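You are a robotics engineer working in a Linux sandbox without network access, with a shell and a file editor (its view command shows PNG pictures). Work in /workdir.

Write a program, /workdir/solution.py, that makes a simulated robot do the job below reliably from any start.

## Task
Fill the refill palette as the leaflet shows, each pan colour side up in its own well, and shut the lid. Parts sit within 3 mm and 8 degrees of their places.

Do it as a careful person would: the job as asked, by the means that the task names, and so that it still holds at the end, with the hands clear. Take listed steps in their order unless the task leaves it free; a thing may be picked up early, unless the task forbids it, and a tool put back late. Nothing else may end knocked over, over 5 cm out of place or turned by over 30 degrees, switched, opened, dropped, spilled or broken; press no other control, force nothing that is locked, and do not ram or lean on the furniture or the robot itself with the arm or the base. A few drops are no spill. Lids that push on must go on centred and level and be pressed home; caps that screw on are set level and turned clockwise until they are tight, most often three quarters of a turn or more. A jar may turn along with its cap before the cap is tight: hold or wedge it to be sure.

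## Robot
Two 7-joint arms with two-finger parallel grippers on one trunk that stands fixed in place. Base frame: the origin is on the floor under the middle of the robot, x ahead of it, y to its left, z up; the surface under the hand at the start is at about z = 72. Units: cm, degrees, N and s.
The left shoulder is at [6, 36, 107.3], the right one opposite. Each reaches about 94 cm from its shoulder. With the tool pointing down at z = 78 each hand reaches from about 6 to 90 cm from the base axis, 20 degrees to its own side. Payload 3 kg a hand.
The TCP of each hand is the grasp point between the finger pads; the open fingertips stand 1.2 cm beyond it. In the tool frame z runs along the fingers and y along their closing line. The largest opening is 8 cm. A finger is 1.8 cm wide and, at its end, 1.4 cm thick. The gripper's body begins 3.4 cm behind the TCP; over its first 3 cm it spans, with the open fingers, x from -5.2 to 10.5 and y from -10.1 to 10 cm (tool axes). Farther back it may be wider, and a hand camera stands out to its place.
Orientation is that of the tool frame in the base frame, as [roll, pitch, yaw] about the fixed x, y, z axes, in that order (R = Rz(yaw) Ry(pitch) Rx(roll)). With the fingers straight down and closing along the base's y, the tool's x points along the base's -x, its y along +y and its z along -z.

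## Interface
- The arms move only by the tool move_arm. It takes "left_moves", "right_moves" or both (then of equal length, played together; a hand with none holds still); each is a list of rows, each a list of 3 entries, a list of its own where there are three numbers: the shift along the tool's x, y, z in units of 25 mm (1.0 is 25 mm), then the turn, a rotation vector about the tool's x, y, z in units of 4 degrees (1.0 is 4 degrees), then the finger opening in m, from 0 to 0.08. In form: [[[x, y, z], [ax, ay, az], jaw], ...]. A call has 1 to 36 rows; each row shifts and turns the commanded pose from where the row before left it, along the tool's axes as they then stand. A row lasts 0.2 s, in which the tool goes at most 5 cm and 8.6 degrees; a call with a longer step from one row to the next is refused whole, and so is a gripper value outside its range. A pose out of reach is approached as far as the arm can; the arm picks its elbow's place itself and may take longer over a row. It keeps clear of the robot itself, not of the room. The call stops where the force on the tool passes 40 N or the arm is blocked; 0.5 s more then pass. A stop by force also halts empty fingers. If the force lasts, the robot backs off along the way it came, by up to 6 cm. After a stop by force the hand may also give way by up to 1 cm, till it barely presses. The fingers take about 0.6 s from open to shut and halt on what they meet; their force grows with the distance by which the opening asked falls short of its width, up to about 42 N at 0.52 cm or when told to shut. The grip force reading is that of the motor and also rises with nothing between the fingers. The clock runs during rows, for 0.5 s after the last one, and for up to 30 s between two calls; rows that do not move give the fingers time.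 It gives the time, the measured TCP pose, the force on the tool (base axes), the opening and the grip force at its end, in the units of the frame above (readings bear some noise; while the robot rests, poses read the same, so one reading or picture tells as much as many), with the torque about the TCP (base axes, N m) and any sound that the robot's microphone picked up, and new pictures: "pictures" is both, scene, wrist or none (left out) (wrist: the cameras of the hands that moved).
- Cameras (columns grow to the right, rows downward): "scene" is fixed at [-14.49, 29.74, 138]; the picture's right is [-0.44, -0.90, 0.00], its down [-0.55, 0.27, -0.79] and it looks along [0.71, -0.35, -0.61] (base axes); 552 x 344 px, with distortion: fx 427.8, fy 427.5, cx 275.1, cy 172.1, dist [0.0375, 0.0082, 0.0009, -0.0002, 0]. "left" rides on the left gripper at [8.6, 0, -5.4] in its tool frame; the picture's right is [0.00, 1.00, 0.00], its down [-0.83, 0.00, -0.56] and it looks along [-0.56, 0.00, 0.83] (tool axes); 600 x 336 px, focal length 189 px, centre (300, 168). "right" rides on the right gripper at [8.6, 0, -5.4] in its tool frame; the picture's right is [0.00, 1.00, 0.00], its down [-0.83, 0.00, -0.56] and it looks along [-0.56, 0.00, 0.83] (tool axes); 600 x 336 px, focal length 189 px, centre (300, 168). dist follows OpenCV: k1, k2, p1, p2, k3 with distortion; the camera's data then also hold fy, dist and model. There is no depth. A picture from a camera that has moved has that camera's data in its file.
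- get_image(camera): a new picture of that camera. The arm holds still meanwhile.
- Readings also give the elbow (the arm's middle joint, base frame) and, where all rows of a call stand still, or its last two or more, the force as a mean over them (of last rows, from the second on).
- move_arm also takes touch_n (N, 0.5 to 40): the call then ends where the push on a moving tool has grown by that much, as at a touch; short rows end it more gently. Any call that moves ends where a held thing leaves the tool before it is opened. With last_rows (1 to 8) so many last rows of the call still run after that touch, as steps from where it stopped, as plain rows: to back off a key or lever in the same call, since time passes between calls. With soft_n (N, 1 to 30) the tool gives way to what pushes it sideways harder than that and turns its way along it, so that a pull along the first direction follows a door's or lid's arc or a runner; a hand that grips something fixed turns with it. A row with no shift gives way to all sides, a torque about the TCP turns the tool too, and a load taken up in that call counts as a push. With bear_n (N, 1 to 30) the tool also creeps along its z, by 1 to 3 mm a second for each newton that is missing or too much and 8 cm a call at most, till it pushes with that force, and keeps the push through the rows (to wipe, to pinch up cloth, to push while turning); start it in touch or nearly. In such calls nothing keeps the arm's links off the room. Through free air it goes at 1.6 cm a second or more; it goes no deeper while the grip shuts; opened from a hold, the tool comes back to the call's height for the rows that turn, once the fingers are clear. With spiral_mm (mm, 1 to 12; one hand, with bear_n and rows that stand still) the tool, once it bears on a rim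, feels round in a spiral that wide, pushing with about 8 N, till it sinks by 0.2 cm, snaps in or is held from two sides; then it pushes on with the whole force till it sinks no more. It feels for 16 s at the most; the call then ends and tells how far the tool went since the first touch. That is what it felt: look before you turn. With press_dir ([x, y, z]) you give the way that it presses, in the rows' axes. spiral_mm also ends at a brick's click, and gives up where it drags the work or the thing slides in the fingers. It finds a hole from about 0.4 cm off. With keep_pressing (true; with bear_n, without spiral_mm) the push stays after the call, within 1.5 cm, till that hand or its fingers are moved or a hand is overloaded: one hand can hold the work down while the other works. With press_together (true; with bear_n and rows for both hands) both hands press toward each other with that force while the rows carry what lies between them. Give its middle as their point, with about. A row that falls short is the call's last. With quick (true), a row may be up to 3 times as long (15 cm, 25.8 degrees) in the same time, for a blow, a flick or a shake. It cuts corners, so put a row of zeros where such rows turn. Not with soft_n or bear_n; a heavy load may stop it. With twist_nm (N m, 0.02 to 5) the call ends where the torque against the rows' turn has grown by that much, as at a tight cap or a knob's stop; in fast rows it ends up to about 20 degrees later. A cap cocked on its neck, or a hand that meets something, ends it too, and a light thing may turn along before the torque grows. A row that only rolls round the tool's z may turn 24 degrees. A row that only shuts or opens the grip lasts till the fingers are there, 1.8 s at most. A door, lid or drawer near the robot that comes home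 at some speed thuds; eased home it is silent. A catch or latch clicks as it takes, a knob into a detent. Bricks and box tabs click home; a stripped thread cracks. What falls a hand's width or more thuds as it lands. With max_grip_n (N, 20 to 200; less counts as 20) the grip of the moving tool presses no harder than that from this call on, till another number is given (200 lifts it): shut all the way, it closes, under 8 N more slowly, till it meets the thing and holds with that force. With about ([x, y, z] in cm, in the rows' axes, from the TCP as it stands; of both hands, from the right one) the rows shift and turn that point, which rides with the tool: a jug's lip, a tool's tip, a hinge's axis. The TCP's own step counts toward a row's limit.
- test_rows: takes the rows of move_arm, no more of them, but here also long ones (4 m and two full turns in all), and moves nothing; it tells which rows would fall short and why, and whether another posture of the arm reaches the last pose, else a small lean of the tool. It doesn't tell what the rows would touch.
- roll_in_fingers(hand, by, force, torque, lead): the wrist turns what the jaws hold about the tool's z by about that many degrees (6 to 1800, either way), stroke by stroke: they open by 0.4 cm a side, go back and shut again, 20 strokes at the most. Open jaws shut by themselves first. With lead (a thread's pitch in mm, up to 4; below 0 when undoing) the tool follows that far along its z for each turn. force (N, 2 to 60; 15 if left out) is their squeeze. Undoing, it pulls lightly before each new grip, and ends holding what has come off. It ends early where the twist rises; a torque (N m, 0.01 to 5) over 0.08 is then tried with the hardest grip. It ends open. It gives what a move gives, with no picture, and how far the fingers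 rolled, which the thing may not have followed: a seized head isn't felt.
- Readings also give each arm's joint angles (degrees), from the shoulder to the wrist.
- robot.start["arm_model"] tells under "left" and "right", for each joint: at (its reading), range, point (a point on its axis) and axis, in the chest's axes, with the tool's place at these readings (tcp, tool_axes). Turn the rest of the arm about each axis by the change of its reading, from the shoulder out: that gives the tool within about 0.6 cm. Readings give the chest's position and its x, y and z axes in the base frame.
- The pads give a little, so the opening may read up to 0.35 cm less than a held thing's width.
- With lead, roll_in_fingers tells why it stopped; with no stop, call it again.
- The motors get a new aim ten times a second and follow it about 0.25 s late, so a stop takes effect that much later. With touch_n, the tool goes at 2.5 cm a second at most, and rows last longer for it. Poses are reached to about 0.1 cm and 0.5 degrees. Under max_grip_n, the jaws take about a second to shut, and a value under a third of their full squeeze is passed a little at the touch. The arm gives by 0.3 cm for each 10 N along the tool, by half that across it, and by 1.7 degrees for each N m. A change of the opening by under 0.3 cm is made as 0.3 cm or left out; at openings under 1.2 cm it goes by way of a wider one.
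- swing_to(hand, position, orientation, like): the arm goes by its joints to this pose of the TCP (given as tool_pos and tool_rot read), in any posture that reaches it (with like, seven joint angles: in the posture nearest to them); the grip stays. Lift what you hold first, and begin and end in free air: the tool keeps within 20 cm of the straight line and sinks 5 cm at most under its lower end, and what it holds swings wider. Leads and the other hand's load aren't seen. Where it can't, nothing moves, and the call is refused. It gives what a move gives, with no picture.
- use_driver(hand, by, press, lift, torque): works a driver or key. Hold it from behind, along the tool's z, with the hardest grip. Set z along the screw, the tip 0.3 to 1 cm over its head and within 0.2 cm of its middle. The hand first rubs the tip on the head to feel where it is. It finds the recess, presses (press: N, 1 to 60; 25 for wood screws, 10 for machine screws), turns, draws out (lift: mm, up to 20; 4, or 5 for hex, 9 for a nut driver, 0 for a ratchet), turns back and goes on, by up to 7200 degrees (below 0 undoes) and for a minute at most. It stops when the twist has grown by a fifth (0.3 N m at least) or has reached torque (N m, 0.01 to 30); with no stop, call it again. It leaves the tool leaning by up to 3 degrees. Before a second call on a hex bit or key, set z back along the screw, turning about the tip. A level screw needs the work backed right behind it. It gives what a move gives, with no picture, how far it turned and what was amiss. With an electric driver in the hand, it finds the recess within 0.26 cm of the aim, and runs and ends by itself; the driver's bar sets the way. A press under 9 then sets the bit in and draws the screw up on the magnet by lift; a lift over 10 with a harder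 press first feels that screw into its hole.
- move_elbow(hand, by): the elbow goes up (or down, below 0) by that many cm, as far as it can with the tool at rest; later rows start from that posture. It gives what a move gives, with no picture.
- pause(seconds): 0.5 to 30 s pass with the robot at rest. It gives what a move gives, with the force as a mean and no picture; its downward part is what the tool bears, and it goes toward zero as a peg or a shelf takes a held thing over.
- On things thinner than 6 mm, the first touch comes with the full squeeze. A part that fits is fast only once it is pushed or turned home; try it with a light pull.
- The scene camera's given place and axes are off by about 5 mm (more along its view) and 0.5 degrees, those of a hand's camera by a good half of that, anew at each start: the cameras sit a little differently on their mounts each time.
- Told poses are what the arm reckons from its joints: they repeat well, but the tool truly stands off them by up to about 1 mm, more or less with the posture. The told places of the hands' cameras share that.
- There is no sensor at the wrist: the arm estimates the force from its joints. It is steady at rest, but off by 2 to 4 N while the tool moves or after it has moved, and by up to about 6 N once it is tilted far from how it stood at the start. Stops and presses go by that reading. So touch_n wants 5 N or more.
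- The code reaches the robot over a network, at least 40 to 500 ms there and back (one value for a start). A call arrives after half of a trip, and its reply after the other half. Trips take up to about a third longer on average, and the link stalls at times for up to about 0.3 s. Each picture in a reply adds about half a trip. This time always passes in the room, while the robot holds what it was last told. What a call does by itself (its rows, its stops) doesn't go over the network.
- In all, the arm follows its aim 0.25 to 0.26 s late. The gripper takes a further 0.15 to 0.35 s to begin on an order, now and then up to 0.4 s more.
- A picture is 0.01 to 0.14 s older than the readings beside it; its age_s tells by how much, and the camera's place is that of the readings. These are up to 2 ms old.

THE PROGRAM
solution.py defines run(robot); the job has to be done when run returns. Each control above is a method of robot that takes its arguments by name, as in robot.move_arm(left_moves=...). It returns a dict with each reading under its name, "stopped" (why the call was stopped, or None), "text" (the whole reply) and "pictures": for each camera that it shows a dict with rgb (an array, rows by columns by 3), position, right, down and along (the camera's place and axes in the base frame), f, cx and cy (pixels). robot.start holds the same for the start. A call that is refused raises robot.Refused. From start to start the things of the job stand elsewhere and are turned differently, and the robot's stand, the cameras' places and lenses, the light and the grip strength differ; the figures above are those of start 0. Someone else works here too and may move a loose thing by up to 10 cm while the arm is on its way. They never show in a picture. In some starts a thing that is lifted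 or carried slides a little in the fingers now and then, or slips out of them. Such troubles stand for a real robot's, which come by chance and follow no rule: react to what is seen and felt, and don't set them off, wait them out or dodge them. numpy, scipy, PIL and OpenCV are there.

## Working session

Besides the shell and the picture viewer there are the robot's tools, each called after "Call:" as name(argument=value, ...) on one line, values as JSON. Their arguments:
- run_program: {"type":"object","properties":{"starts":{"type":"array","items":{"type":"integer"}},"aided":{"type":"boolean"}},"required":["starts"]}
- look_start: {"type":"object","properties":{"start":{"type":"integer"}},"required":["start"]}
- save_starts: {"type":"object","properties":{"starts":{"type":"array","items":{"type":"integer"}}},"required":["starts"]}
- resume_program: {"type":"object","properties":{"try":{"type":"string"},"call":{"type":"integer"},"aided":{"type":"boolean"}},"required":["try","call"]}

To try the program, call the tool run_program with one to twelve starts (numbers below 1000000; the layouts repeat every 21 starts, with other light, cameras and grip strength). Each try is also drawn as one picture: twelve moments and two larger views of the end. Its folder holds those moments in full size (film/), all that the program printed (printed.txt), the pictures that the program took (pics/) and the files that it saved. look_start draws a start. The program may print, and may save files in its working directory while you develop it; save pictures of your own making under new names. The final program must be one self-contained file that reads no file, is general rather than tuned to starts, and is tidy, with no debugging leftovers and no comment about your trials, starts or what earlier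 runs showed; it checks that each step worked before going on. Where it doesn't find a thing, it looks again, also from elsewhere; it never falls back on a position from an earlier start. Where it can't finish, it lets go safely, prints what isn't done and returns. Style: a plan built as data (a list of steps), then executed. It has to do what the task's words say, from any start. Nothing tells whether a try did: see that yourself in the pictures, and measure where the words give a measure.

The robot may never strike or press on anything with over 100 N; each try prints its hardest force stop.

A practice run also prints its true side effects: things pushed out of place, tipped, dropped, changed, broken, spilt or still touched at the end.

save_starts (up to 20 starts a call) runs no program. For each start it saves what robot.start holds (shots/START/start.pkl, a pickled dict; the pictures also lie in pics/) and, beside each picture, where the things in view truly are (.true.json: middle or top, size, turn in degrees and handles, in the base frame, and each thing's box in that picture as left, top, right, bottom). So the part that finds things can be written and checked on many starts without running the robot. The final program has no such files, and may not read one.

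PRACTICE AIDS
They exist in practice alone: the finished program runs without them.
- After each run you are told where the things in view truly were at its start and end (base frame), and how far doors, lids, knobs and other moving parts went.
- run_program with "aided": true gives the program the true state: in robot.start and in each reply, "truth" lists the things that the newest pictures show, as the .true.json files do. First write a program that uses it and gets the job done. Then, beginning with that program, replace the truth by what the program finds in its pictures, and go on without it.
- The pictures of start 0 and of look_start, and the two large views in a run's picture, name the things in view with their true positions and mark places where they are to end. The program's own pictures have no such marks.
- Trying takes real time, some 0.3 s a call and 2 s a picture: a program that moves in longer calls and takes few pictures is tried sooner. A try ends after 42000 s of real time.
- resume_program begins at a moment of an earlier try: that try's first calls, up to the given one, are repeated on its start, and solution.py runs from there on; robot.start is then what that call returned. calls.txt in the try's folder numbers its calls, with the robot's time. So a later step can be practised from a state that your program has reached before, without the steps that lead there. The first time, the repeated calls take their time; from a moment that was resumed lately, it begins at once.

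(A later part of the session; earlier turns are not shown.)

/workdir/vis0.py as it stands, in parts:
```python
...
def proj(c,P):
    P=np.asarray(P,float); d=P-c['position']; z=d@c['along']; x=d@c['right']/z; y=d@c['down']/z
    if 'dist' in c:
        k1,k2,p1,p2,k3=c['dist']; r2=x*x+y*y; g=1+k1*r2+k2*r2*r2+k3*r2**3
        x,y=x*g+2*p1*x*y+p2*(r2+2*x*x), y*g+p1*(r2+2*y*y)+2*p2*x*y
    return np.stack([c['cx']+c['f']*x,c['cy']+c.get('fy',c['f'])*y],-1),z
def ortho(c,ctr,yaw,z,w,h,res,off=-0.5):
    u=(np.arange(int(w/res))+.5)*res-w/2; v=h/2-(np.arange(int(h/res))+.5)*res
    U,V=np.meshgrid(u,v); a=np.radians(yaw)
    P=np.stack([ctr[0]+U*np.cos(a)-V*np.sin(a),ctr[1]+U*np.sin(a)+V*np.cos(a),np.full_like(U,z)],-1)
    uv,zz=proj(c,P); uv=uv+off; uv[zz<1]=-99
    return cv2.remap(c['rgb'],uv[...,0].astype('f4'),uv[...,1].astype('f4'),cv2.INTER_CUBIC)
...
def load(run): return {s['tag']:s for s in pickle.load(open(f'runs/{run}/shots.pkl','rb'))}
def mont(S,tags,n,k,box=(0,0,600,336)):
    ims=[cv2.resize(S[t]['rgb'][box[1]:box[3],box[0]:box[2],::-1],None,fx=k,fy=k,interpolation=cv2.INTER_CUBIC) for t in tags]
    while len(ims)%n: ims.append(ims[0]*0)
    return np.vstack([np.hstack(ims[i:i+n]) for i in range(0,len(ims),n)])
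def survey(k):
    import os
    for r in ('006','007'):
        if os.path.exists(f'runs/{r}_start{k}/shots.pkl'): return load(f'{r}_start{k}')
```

View /workdir/v/m0.png

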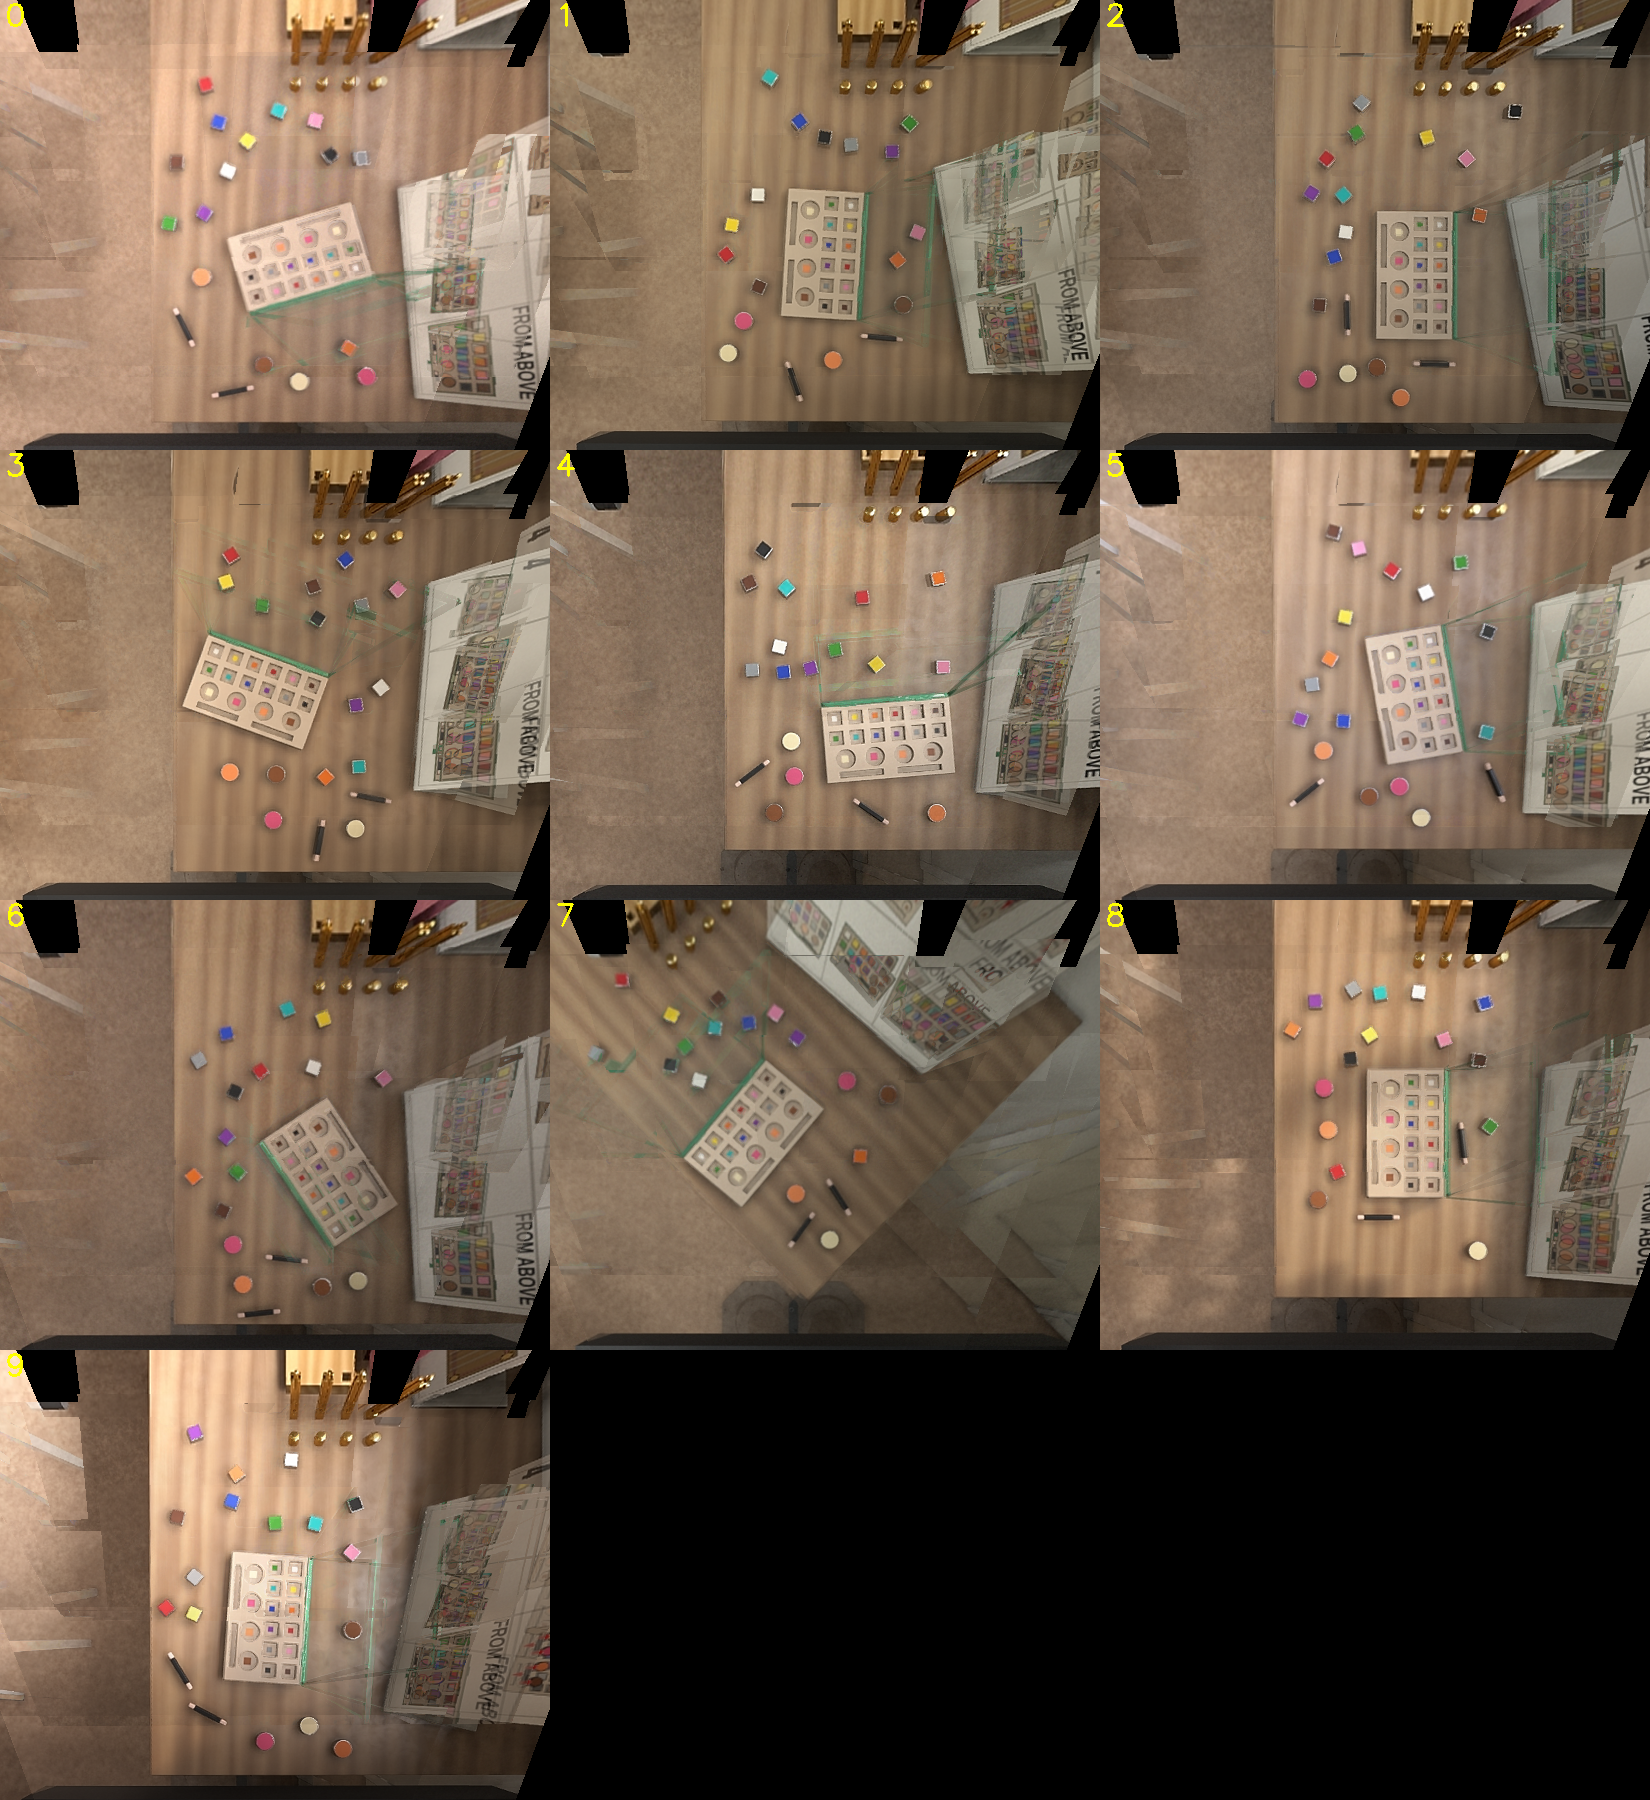

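View /workdir/v/m1.png

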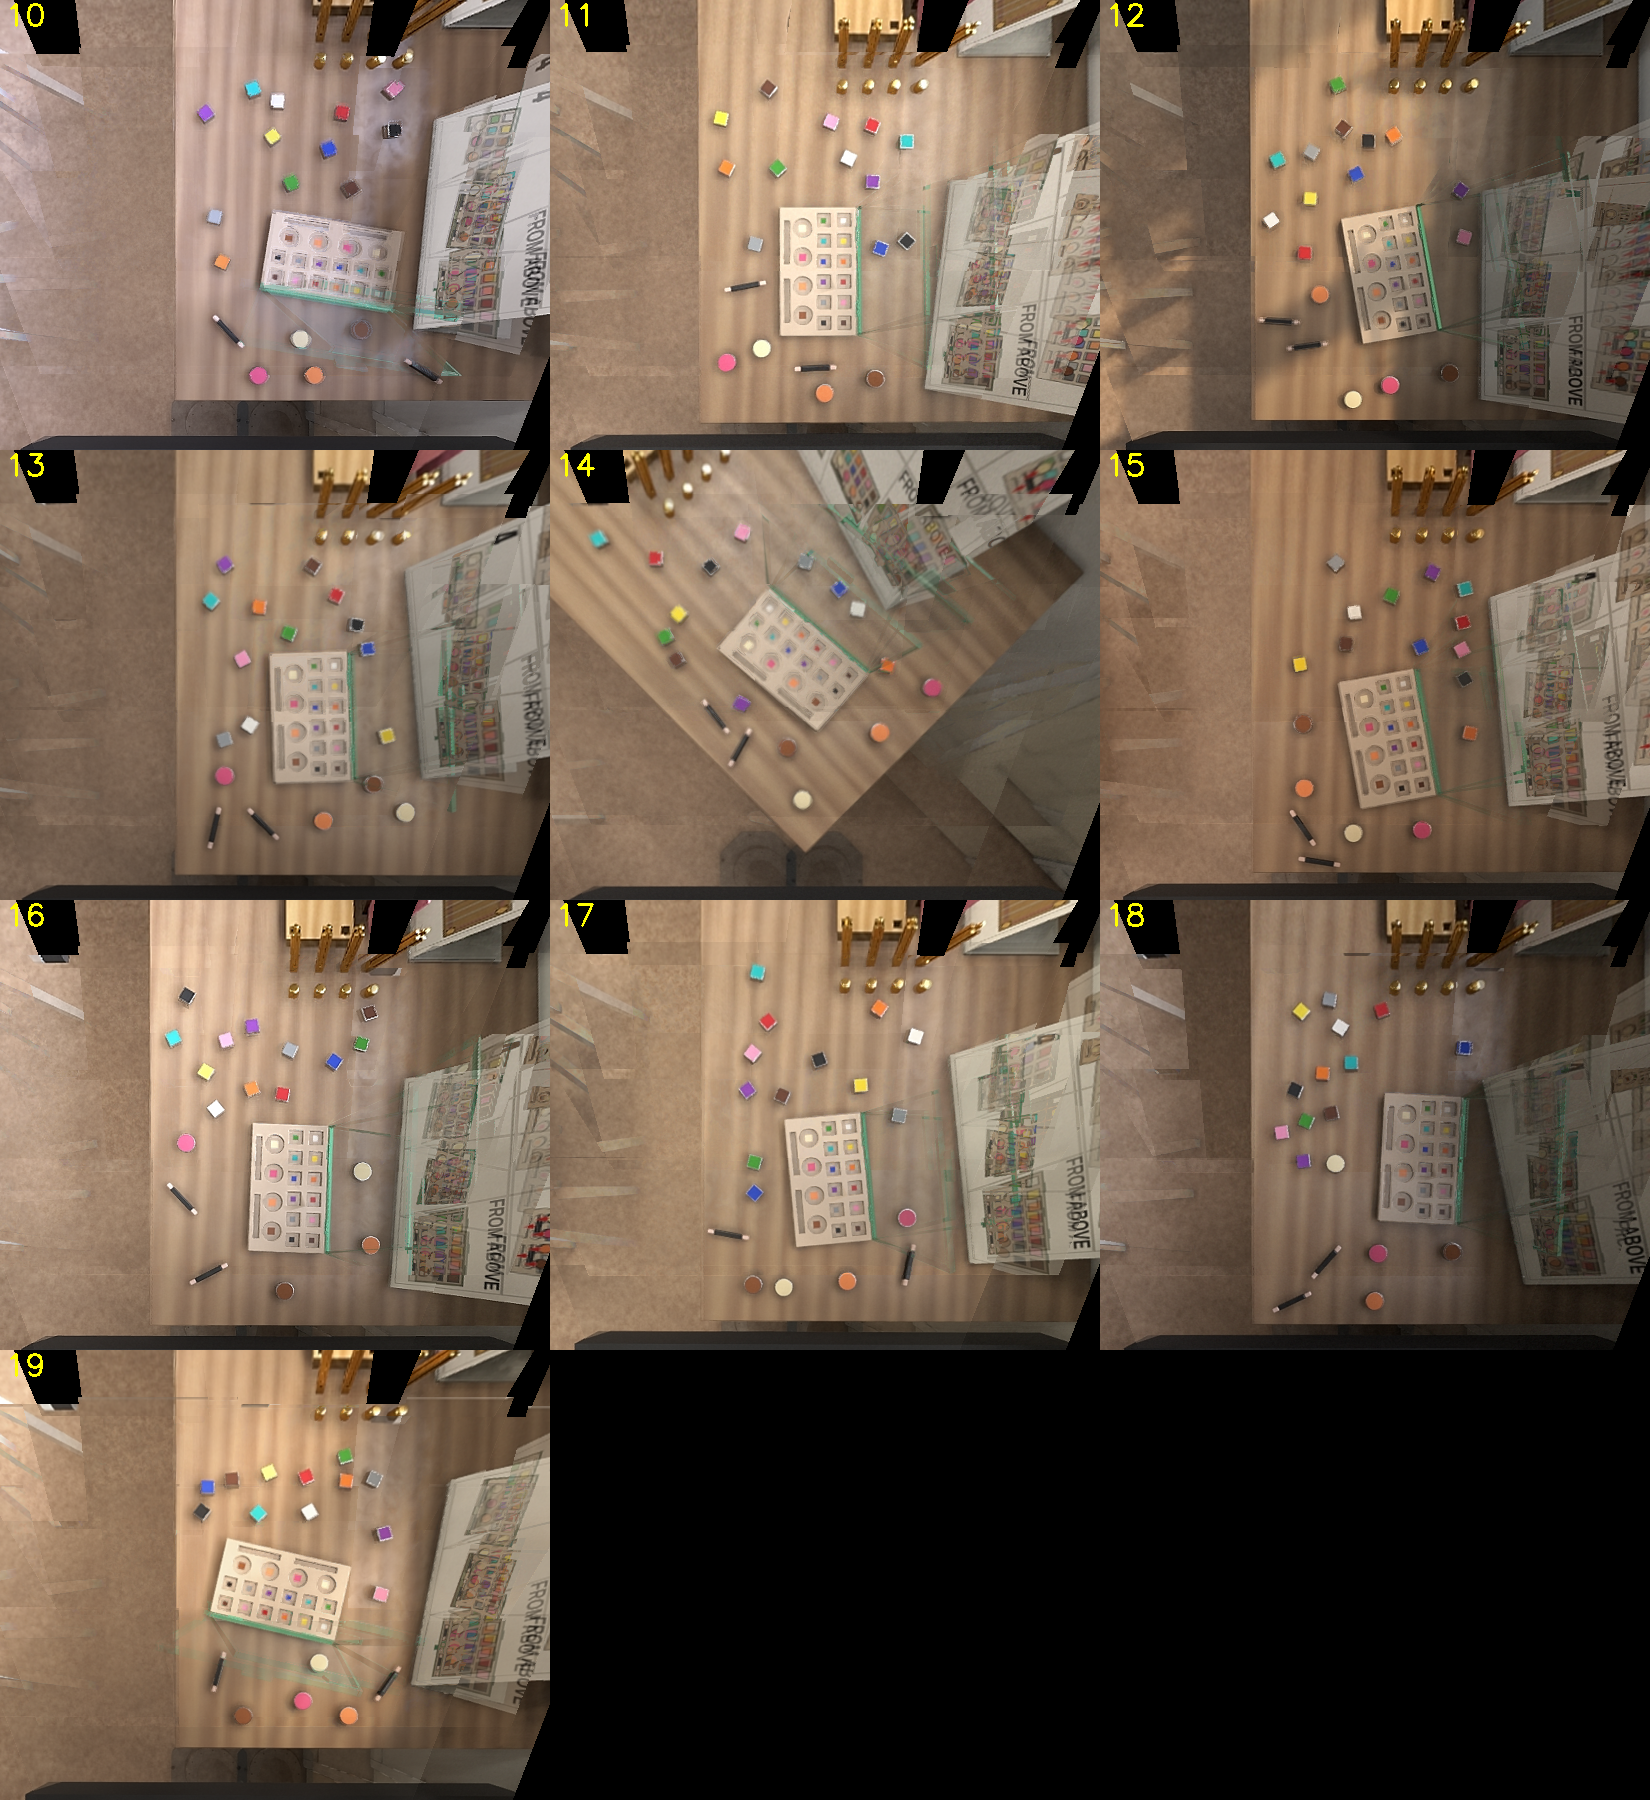

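```bash
cd /workdir && cat > t1.py <<'E'
from vis0 import *
np.set_printoptions(suppress=True,linewidth=200,precision=2)
st=pickle.load(open('shots/0/start.pkl','rb'))
am=st['arm_model']
for h in am:
    print(h, am[h] if not isinstance(am[h],dict) else '')
    if isinstance(am[h],dict):
        for k,v in am[h].items(): print('  ',k,v)
for k in (0,4):
  S=survey(k)
  for t,s in S.items():
    r=s['reading'];h=s['cam']; print(t,r[h+'_tool_pos'],r[h+'_tool_rot'],r[h+'_joint angles'],r[h+'_elbow'])
for k in range(20):
  S=survey(k); seen={}
  for t,s in S.items():
    for th in s['truth'] or []:
        v=(tuple(th['centre']),th['yaw'])
        if th['name'] in seen and seen[th['name']]!=v and 'applic' not in th['name']: print(k,t,th['name'],seen[th['name']],v)
        seen[th['name']]=v
E
python t1.py
```

```text
left 
   at [18.15, -7.77, 5.89, 139.61, 1.06, 48.1, 23.26]
   range [[-164.0, 164.0], [-99.0, 99.0], [-164.0, 164.0], [6.0, 174.0], [-164.0, 164.0], [-33.0, 179.0], [-209.0, 119.0]]
   point [[6.0, 36.0, 0.0], [6.0, 36.0, 0.0], [1.94, 37.33, 31.31], [9.4, 33.99, 32.42], [40.67, 20.38, 12.93], [40.67, 20.38, 12.93], [48.76, 16.9, 2.23]]
   axis [[0.0, 0.0, -1.0], [0.3115, 0.9503, 0.0], [0.1284, -0.0421, -0.9908], [0.4064, 0.9136, 0.0139], [-0.684, 0.2942, 0.6675], [0.3952, 0.9186, 0.0001], [-0.0004, 0.0001, 1.0]]
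   slides [False, False, False, False, False, False, False]
   tcp [48.76, 16.9, -7.77]
   tool_axes [[-1.0, 0.0003, -0.0004], [0.0003, 1.0, -0.0001], [0.0004, -0.0001, -1.0]]
right 
   at [5.23, 7.88, 1.97, 121.31, -0.3, 50.78, 7.38]
   range [[-164.0, 164.0], [-99.0, 99.0], [-164.0, 164.0], [6.0, 174.0], [-164.0, 164.0], [-33.0, 179.0], [-209.0, 119.0]]
   point [[6.0, -36.0, 0.0], [6.0, -36.0, 0.0], [10.31, -35.6, 31.3], [18.42, -34.58, 30.17], [53.11, -30.12, 12.31], [53.11, -30.12, 12.31], [61.85, -28.99, 1.61]]
   axis [[0.0, 0.0, 1.0], [-0.0912, 0.9958, 0.0], [0.1365, 0.0125, 0.9906], [-0.125, 0.9921, 0.0047], [0.7687, 0.0998, -0.6318], [-0.1283, 0.9917, 0.0006], [0.0006, 0.0007, -1.0]]
   slides [False, False, False, False, False, False, False]
   tcp [61.85, -28.98, -8.39]
   tool_axes [[-1.0, 0.0002, -0.0006], [0.0002, 1.0, 0.0007], [0.0006, 0.0007, -1.0]]
s0 [38.17, 19.98, 100.0] [179.9, -20.0, 179.9] [18.8, -16.4, 3.9, 145.1, 9.0, 70.1, 17.8] [4.91, 35.8, 139.89]
s1 [56.27, 24.11, 99.91] [-179.9, -20.1, -180.0] [13.0, 10.5, -1.2, 113.4, 4.4, 75.9, 9.9] [19.52, 33.1, 136.9]
s2 [73.22, 24.02, 101.13] [179.9, -11.8, -180.0] [11.0, 35.2, -2.0, 74.5, 3.0, 81.9, 8.5] [30.6, 31.49, 128.3]
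s3 [70.39, -2.04, 100.88] [-179.9, -11.9, -179.9] [27.6, 56.3, 3.4, 39.0, 3.2, 95.1, 29.8] [33.09, 21.29, 117.98]
s4 [54.23, 0.06, 100.05] [-179.9, -20.1, -179.9] [30.2, 22.9, 3.6, 95.7, 9.9, 78.4, 30.4] [22.9, 25.6, 133.2]
s5 [38.25, 0.0, 99.99] [-180.0, -20.1, -180.0] [34.7, 2.1, 8.7, 125.2, 14.4, 68.2, 36.2] [12.91, 29.72, 138.59]
l0 [55.4, -6.7, 92.95] [179.9, -20.2, 134.7] [34.6, 40.0, 9.1, 78.7, -6.9, 82.1, -0.5] [27.09, 19.9, 126.3]
l1 [56.28, -1.21, 93.22] [-179.9, -10.3, -134.9] [35.7, 23.3, -1.5, 107.6, 13.8, 51.7, 70.5] [22.41, 24.51, 132.99]
l2 [53.15, -8.98, 93.17] [179.7, -10.2, 89.9] [33.6, 30.9, 13.9, 95.4, -16.3, 62.7, -35.5] [24.08, 21.59, 130.29]
r0 [56.34, -4.33, 93.06] [-179.9, -20.0, 179.9] [14.3, 27.9, 17.2, 100.3, 2.2, 70.3, 29.9] [26.5, -28.29, 131.5]
r1 [56.32, -1.23, 93.17] [-179.9, -9.7, -134.9] [15.7, 26.5, 21.7, 103.5, -12.6, 61.9, -2.0] [25.3, -27.41, 132.2]
r2 [55.4, -8.29, 93.16] [179.9, -10.2, 119.6] [17.4, 14.1, 9.9, 122.6, 11.2, 44.4, 79.5] [20.4, -29.99, 136.02]
s0 [38.28, 20.0, 100.02] [179.8, -20.1, -179.9] [12.3, -16.4, 10.2, 144.8, 10.6, 70.6, 16.5] [4.61, 34.8, 139.9]
s1 [56.27, 23.97, 100.03] [-180.0, -20.1, -180.0] [6.9, 10.5, 5.3, 113.2, 3.4, 76.0, 10.9] [19.6, 33.6, 136.9]
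s2 [73.24, 24.06, 101.02] [179.9, -12.0, 180.0] [6.9, 35.4, 3.7, 74.4, -0.2, 82.1, 10.1] [30.79, 32.49, 128.3]
s3 [70.33, -1.97, 101.09] [-179.8, -11.5, -180.0] [25.5, 54.7, 8.0, 41.9, -0.4, 93.5, 30.8] [33.0, 21.79, 118.92]
s4 [54.29, -0.02, 99.96] [180.0, -20.4, 179.7] [23.1, 23.8, 11.9, 95.1, 6.8, 78.6, 32.1] [23.89, 26.5, 133.0]
s5 [38.27, -0.02, 99.85] [179.9, -19.9, -179.7] [26.7, 2.1, 16.8, 125.5, 14.0, 67.7, 36.9] [13.0, 29.81, 138.59]
l0 [49.41, -14.86, 93.17] [-179.9, -20.0, 134.9] [36.3, 44.2, 18.6, 72.9, -10.4, 84.7, 9.9] [26.71, 17.5, 124.5]
l1 [50.37, -9.43, 93.16] [180.0, -10.1, -135.0] [36.6, 24.3, 7.6, 107.0, 9.3, 49.5, 82.5] [21.81, 22.9, 132.69]
l2 [47.26, -17.2, 93.16] [180.0, -10.2, 89.8] [34.8, 37.2, 24.0, 87.3, -21.7, 68.2, -24.9] [24.69, 18.89, 127.91]
r0 [50.46, -12.51, 92.95] [-179.9, -19.8, 180.0] [10.1, 13.4, 15.5, 121.7, 5.4, 63.5, 22.6] [20.39, -31.2, 136.2]
r1 [50.41, -9.41, 93.16] [180.0, -10.1, -134.8] [12.1, 11.3, 19.9, 125.1, -7.6, 54.4, -8.3] [18.92, -30.4, 136.78]
r2 [49.45, -16.46, 93.22] [-180.0, -10.2, 119.6] [9.8, 1.1, 12.1, 139.9, 15.1, 41.4, 70.8] [14.3, -32.79, 138.7]
```

```bash
cd /workdir && cat > t1.py <<'E'
from vis0 import *
S=load('004_start1'); S2=load('005_start1'); print(list(S),list(S2))
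cv2.imwrite('v/a.png',mont(S,['w79','wdown','wgrip','hover','in','up'],2,3,(170,110,430,290)))
E
python t1.py
```

```text
['side1', 'side2', 'side3', 'side4', 'w84', 'w79', 'w76.5', 'wdown', 'wgrip', 'wlift', 'hover', 'hover2', 'in', 'rel', 'up', 'up2'] ['white', 'yellow', 'red', 'app1', 'app2', 'app3', 'lidtop', 'lid116', 'lid105', 'lid95', 'lid85', 'lid70', 'lid55']
```

View /workdir/v/a.png

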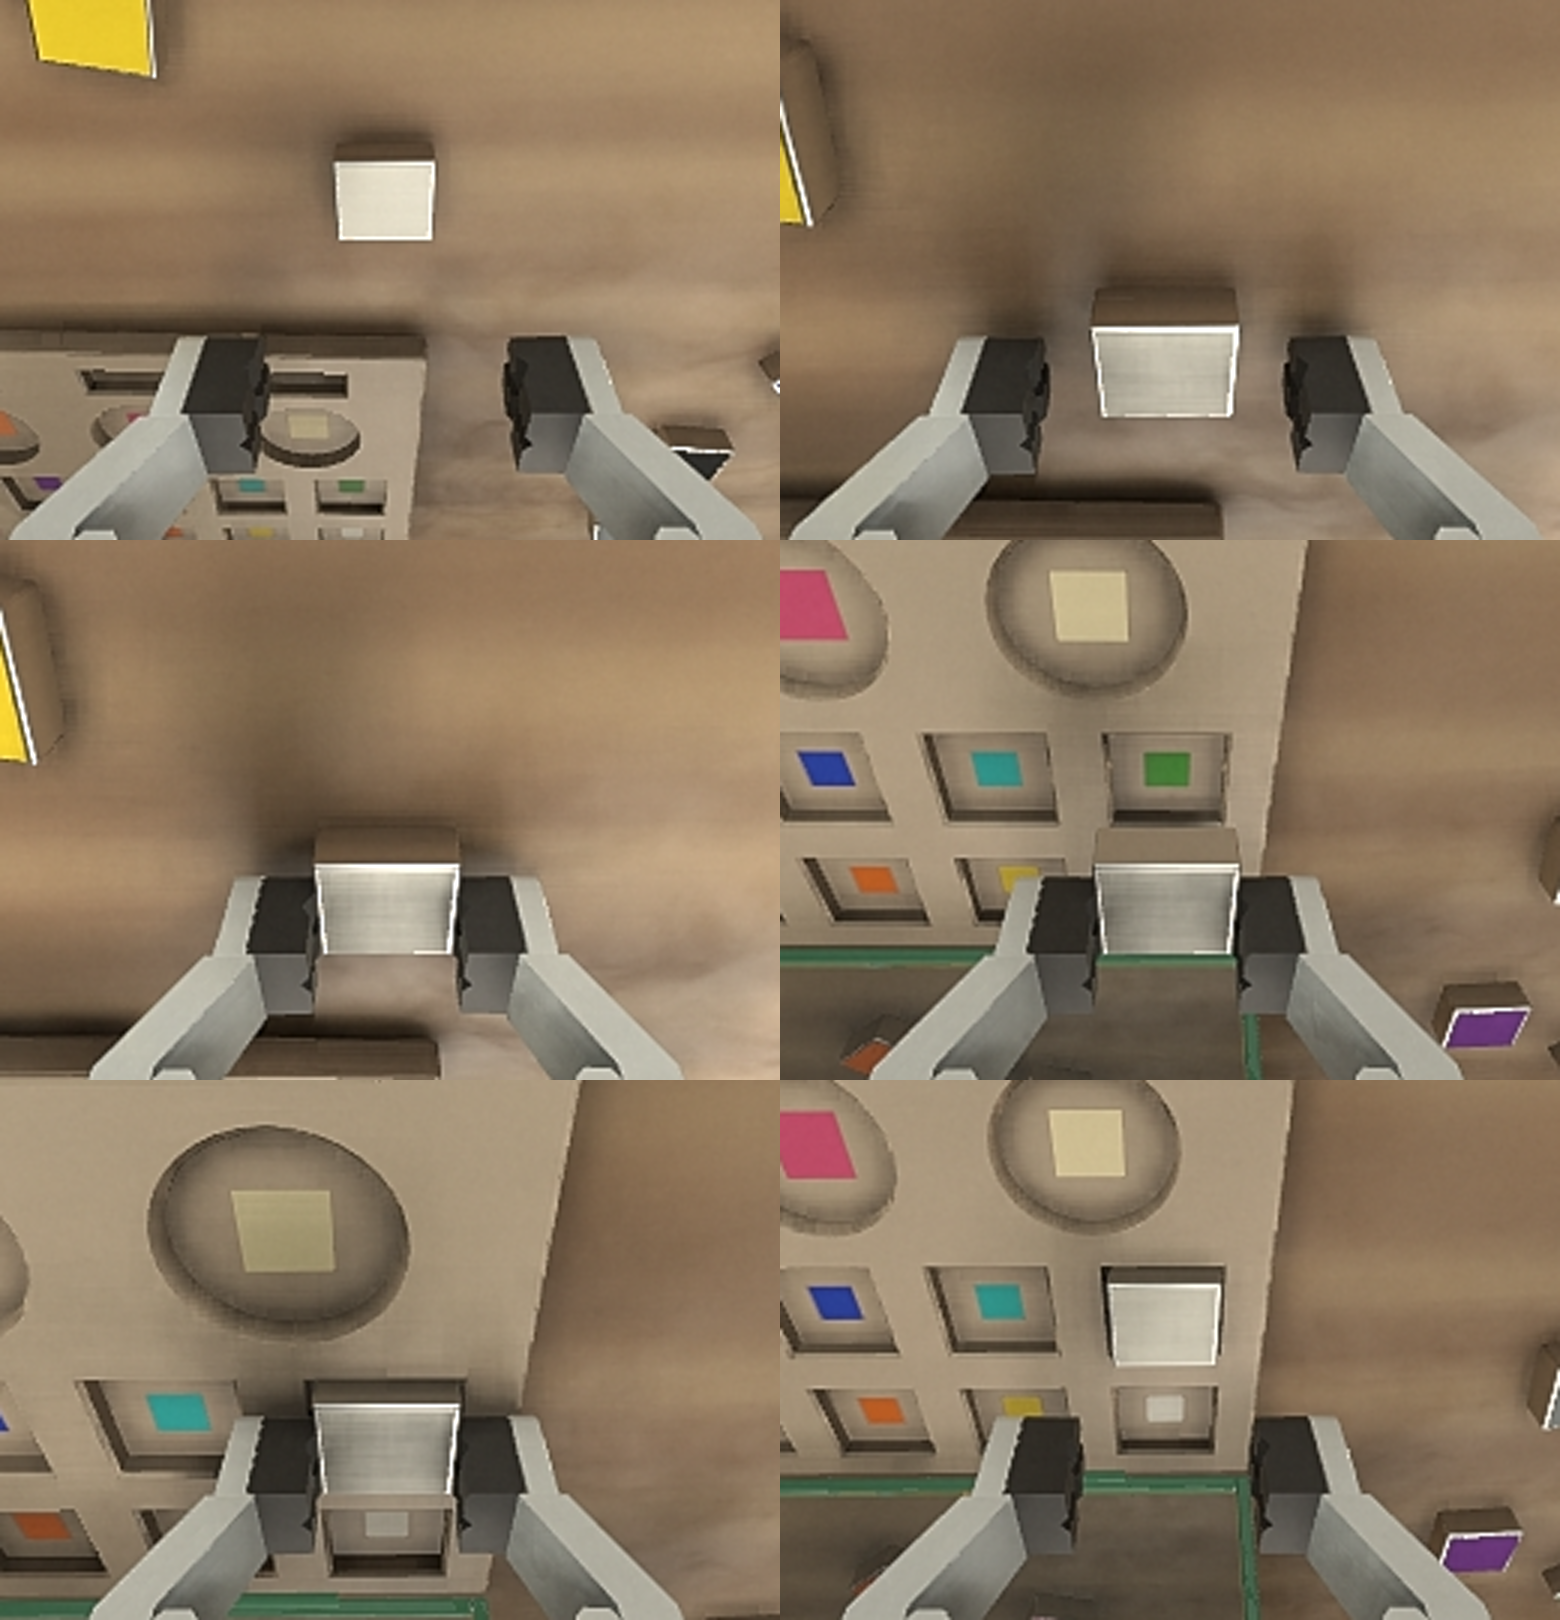

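```bash
cd /workdir && cat > t1.py <<'E'
from vis0 import *
np.set_printoptions(suppress=True,linewidth=200,precision=2)
N='white yellow orange red pink brown green teal blue purple grey black highlighter rose peach bronzer'.split()
W=np.array([[(i-2.5)*4.1,5.2] for i in range(6)]+[[(i-2.5)*4.1,1.2] for i in range(6)]+[[(i-1.5)*5.8,-3] for i in range(4)])
pan={n:[] for n in N}; chip={n:[] for n in N}; tab=[]; body=[]; rel={n:[] for n in N}
TR={}
for k in range(20):
    S=survey(k); T={}
    for s in S.values():
        for t in s['truth']:
            key=t['name'].split()[0]
            if key=='eyeshadow':
                if all(np.hypot(*(np.array(t['centre'])-u['centre'])[:2])>1 for kk,u in T.items() if kk.startswith('stick')): T['stick%d'%sum(kk.startswith('stick') for kk in T)]=t
            else: T[key]=t
    TR[k]=T
    P=T['refill']; a=np.radians(P['yaw']); Rz=np.array([[np.cos(a),-np.sin(a)],[np.sin(a),np.cos(a)]])
    for tag,c in S.items():
        for i,n in enumerate(N):
            if n in T:
                X=np.r_[T[n]['centre'][:2],73]; uv,z=proj(c,X)
                if 30<uv[0]<570 and 20<uv[1]<215:
                    o=ortho(c,X,0,73,8,8,.1).astype('f4'); col=np.median(o[35:45,35:45].reshape(-1,3),0); ring=np.median(np.r_[o[0],o[-1],o[:,0],o[:,-1]],0)
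                    pan[n].append(col); tab.append(ring); rel[n].append(np.log((col+10)/(ring+10)))
            X=np.r_[P['centre'][:2]+Rz@W[i],72.65]; uv,z=proj(c,X)
            if tag[0]!='s' and 30<uv[0]<570 and 20<uv[1]<215:
                o=ortho(c,X,P['yaw'],72.65,4.2,4.2,.1).astype('f4'); col=np.median(o[19:23,19:23].reshape(-1,3),0); ring=np.median(np.r_[o[0],o[-1],o[:,0],o[:,-1]],0)
                chip[n].append(col); body.append(ring)
    print(k,[n for n in N+['stick0','stick1'] if n not in T],[ (t['name'],t['size']) for kk,t in T.items() if kk not in N+['refill','stick1']])
pickle.dump(TR,open('v/truth.pkl','wb'))
print('table',np.median(tab,0),'body',np.median(body,0))
for n in N: print(n,len(pan[n]),np.median(pan[n],0),np.median(chip[n],0),np.median(rel[n],0),np.percentile(rel[n],90,0)-np.percentile(rel[n],10,0))
E
python t1.py
```

```text
0 ['bronzer', 'stick0', 'stick1'] []
1 ['bronzer', 'stick0', 'stick1'] []
2 ['bronzer', 'stick0', 'stick1'] []
3 ['bronzer', 'stick0', 'stick1'] []
4 ['bronzer', 'stick0', 'stick1'] []
5 ['bronzer', 'stick0', 'stick1'] []
6 ['bronzer', 'stick0', 'stick1'] []
7 ['bronzer', 'stick0', 'stick1'] []
8 ['bronzer', 'stick0', 'stick1'] []
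9 ['bronzer', 'stick0', 'stick1'] []
10 ['bronzer', 'stick0', 'stick1'] []
11 ['bronzer', 'stick0', 'stick1'] []
12 ['bronzer', 'stick0', 'stick1'] []
13 ['bronzer', 'stick0', 'stick1'] []
14 ['bronzer', 'stick0', 'stick1'] []
15 ['bronzer', 'stick0', 'stick1'] []
16 ['bronzer', 'stick0', 'stick1'] []
17 ['bronzer', 'stick0', 'stick1'] []
18 ['bronzer', 'stick0', 'stick1'] []
19 ['bronzer', 'stick0', 'stick1'] []
table [154.  127.5 103. ] body [192. 171. 150.]
white 113 [232. 228. 217.] [218.5 208.  196. ] [0.35 0.51 0.68] [0.25 0.23 0.25]
yellow 106 [239.5 217.5  67. ] [215.   188.5   67.25] [ 0.33  0.41 -0.4 ] [0.26 0.17 0.76]
orange 111 [231. 120.  54.] [204.75 113.    56.75] [ 0.33 -0.07 -0.55] [0.23 0.16 0.35]
red 97 [206.  60.  63.] [162.5   56.    55.75] [ 0.18 -0.78 -0.53] [0.13 0.18 0.26]
pink 105 [218. 138. 167.] [204.75 133.75 154.  ] [0.37 0.11 0.48] [0.25 0.22 0.31]
brown 102 [98.5 68.  56.5] [86. 60. 49.] [-0.4  -0.59 -0.57] [0.14 0.18 0.22]
green 110 [ 76. 150.  63.] [ 77.5 132.5  61.5] [-0.7   0.11 -0.48] [0.2  0.17 0.32]
teal 86 [ 56.  182.5 182.5] [ 64.  160.5 154.5] [-1.01  0.29  0.48] [0.42 0.15 0.2 ]
blue 114 [ 56.    78.75 180.  ] [ 58.5   73.5  154.25] [-0.92 -0.46  0.5 ] [0.19 0.17 0.28]
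purple 105 [128.  69. 153.] [117.75  66.5  132.25] [-0.17 -0.57  0.36] [0.13 0.16 0.22]
grey 103 [149. 148. 148.] [133.5  131.   126.25] [-0.07  0.11  0.32] [0.15 0.21 0.28]
black 100 [56. 55. 53.] [48.  44.5 41.5] [-0.96 -0.8  -0.6 ] [0.34 0.35 0.34]
highlighter 108 [214. 199. 160.] [231.  214.  175.5] [0.42 0.54 0.55] [0.15 0.21 0.28]
rose 113 [197.  83. 112.] [210.25  92.   125.25] [ 0.33 -0.28  0.21] [0.15 0.21 0.23]
peach 119 [210. 124.  78.] [227.25 140.    89.  ] [ 0.41  0.12 -0.08] [0.15 0.16 0.22]
numpy/_core/fromnumeric.py:3860: RuntimeWarning: Mean of empty slice.
  return _methods._mean(a, axis=axis, dtype=dtype,
numpy/_core/_methods.py:144: RuntimeWarning: invalid value encountered in scalar divide
  ret = ret.dtype.type(ret / rcount)
Traceback (most recent call last):
  File "/workdir/t1.py", line 31, in <module>
    for n in N: print(n,len(pan[n]),np.median(pan[n],0),np.median(chip[n],0),np.median(rel[n],0),np.percentile(rel[n],90,0)-np.percentile(rel[n],10,0))
                                                                                                 ~~~~~~~~~~~~~^^^^^^^^^^^^^
IndexError: index -1 is out of bounds for axis 0 with size 0
```

```bash
cd /workdir && cat > t1.py <<'E'
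from vis0 import *
S=load('005_start1')
a=mont(S,['app1','app2','app3','lid55'],2,2.2,(120,30,480,280))
cv2.imwrite('v/a.png',a)
for t in ['app1','app2','app3']:
    r=S[t]['reading']; print(t,r['left_tool_pos'],r['left_tool_rot'],r['left_width'],[x for x in S[t]['truth'] if 'appl' in x['name']])
E
python t1.py; grep -h -i applic -A0 shots/*/pics/*.true.json | python -c "
import sys,re
print(set(re.findall(r'applicator\", \"centre\": \[[^\]]*\], \"size\": \[[^\]]*\]',sys.stdin.read())))" | head -c 900
```

```text
app1 [29.06, 8.05, 79.01] [179.8, 0.0, 110.2] 5.03 []
app2 [29.02, 4.99, 75.94] [-179.6, 0.1, 104.8] 5.03 []
app3 [29.0, 7.95, 77.13] [179.8, 0.0, -169.7] 5.03 []
set()
```

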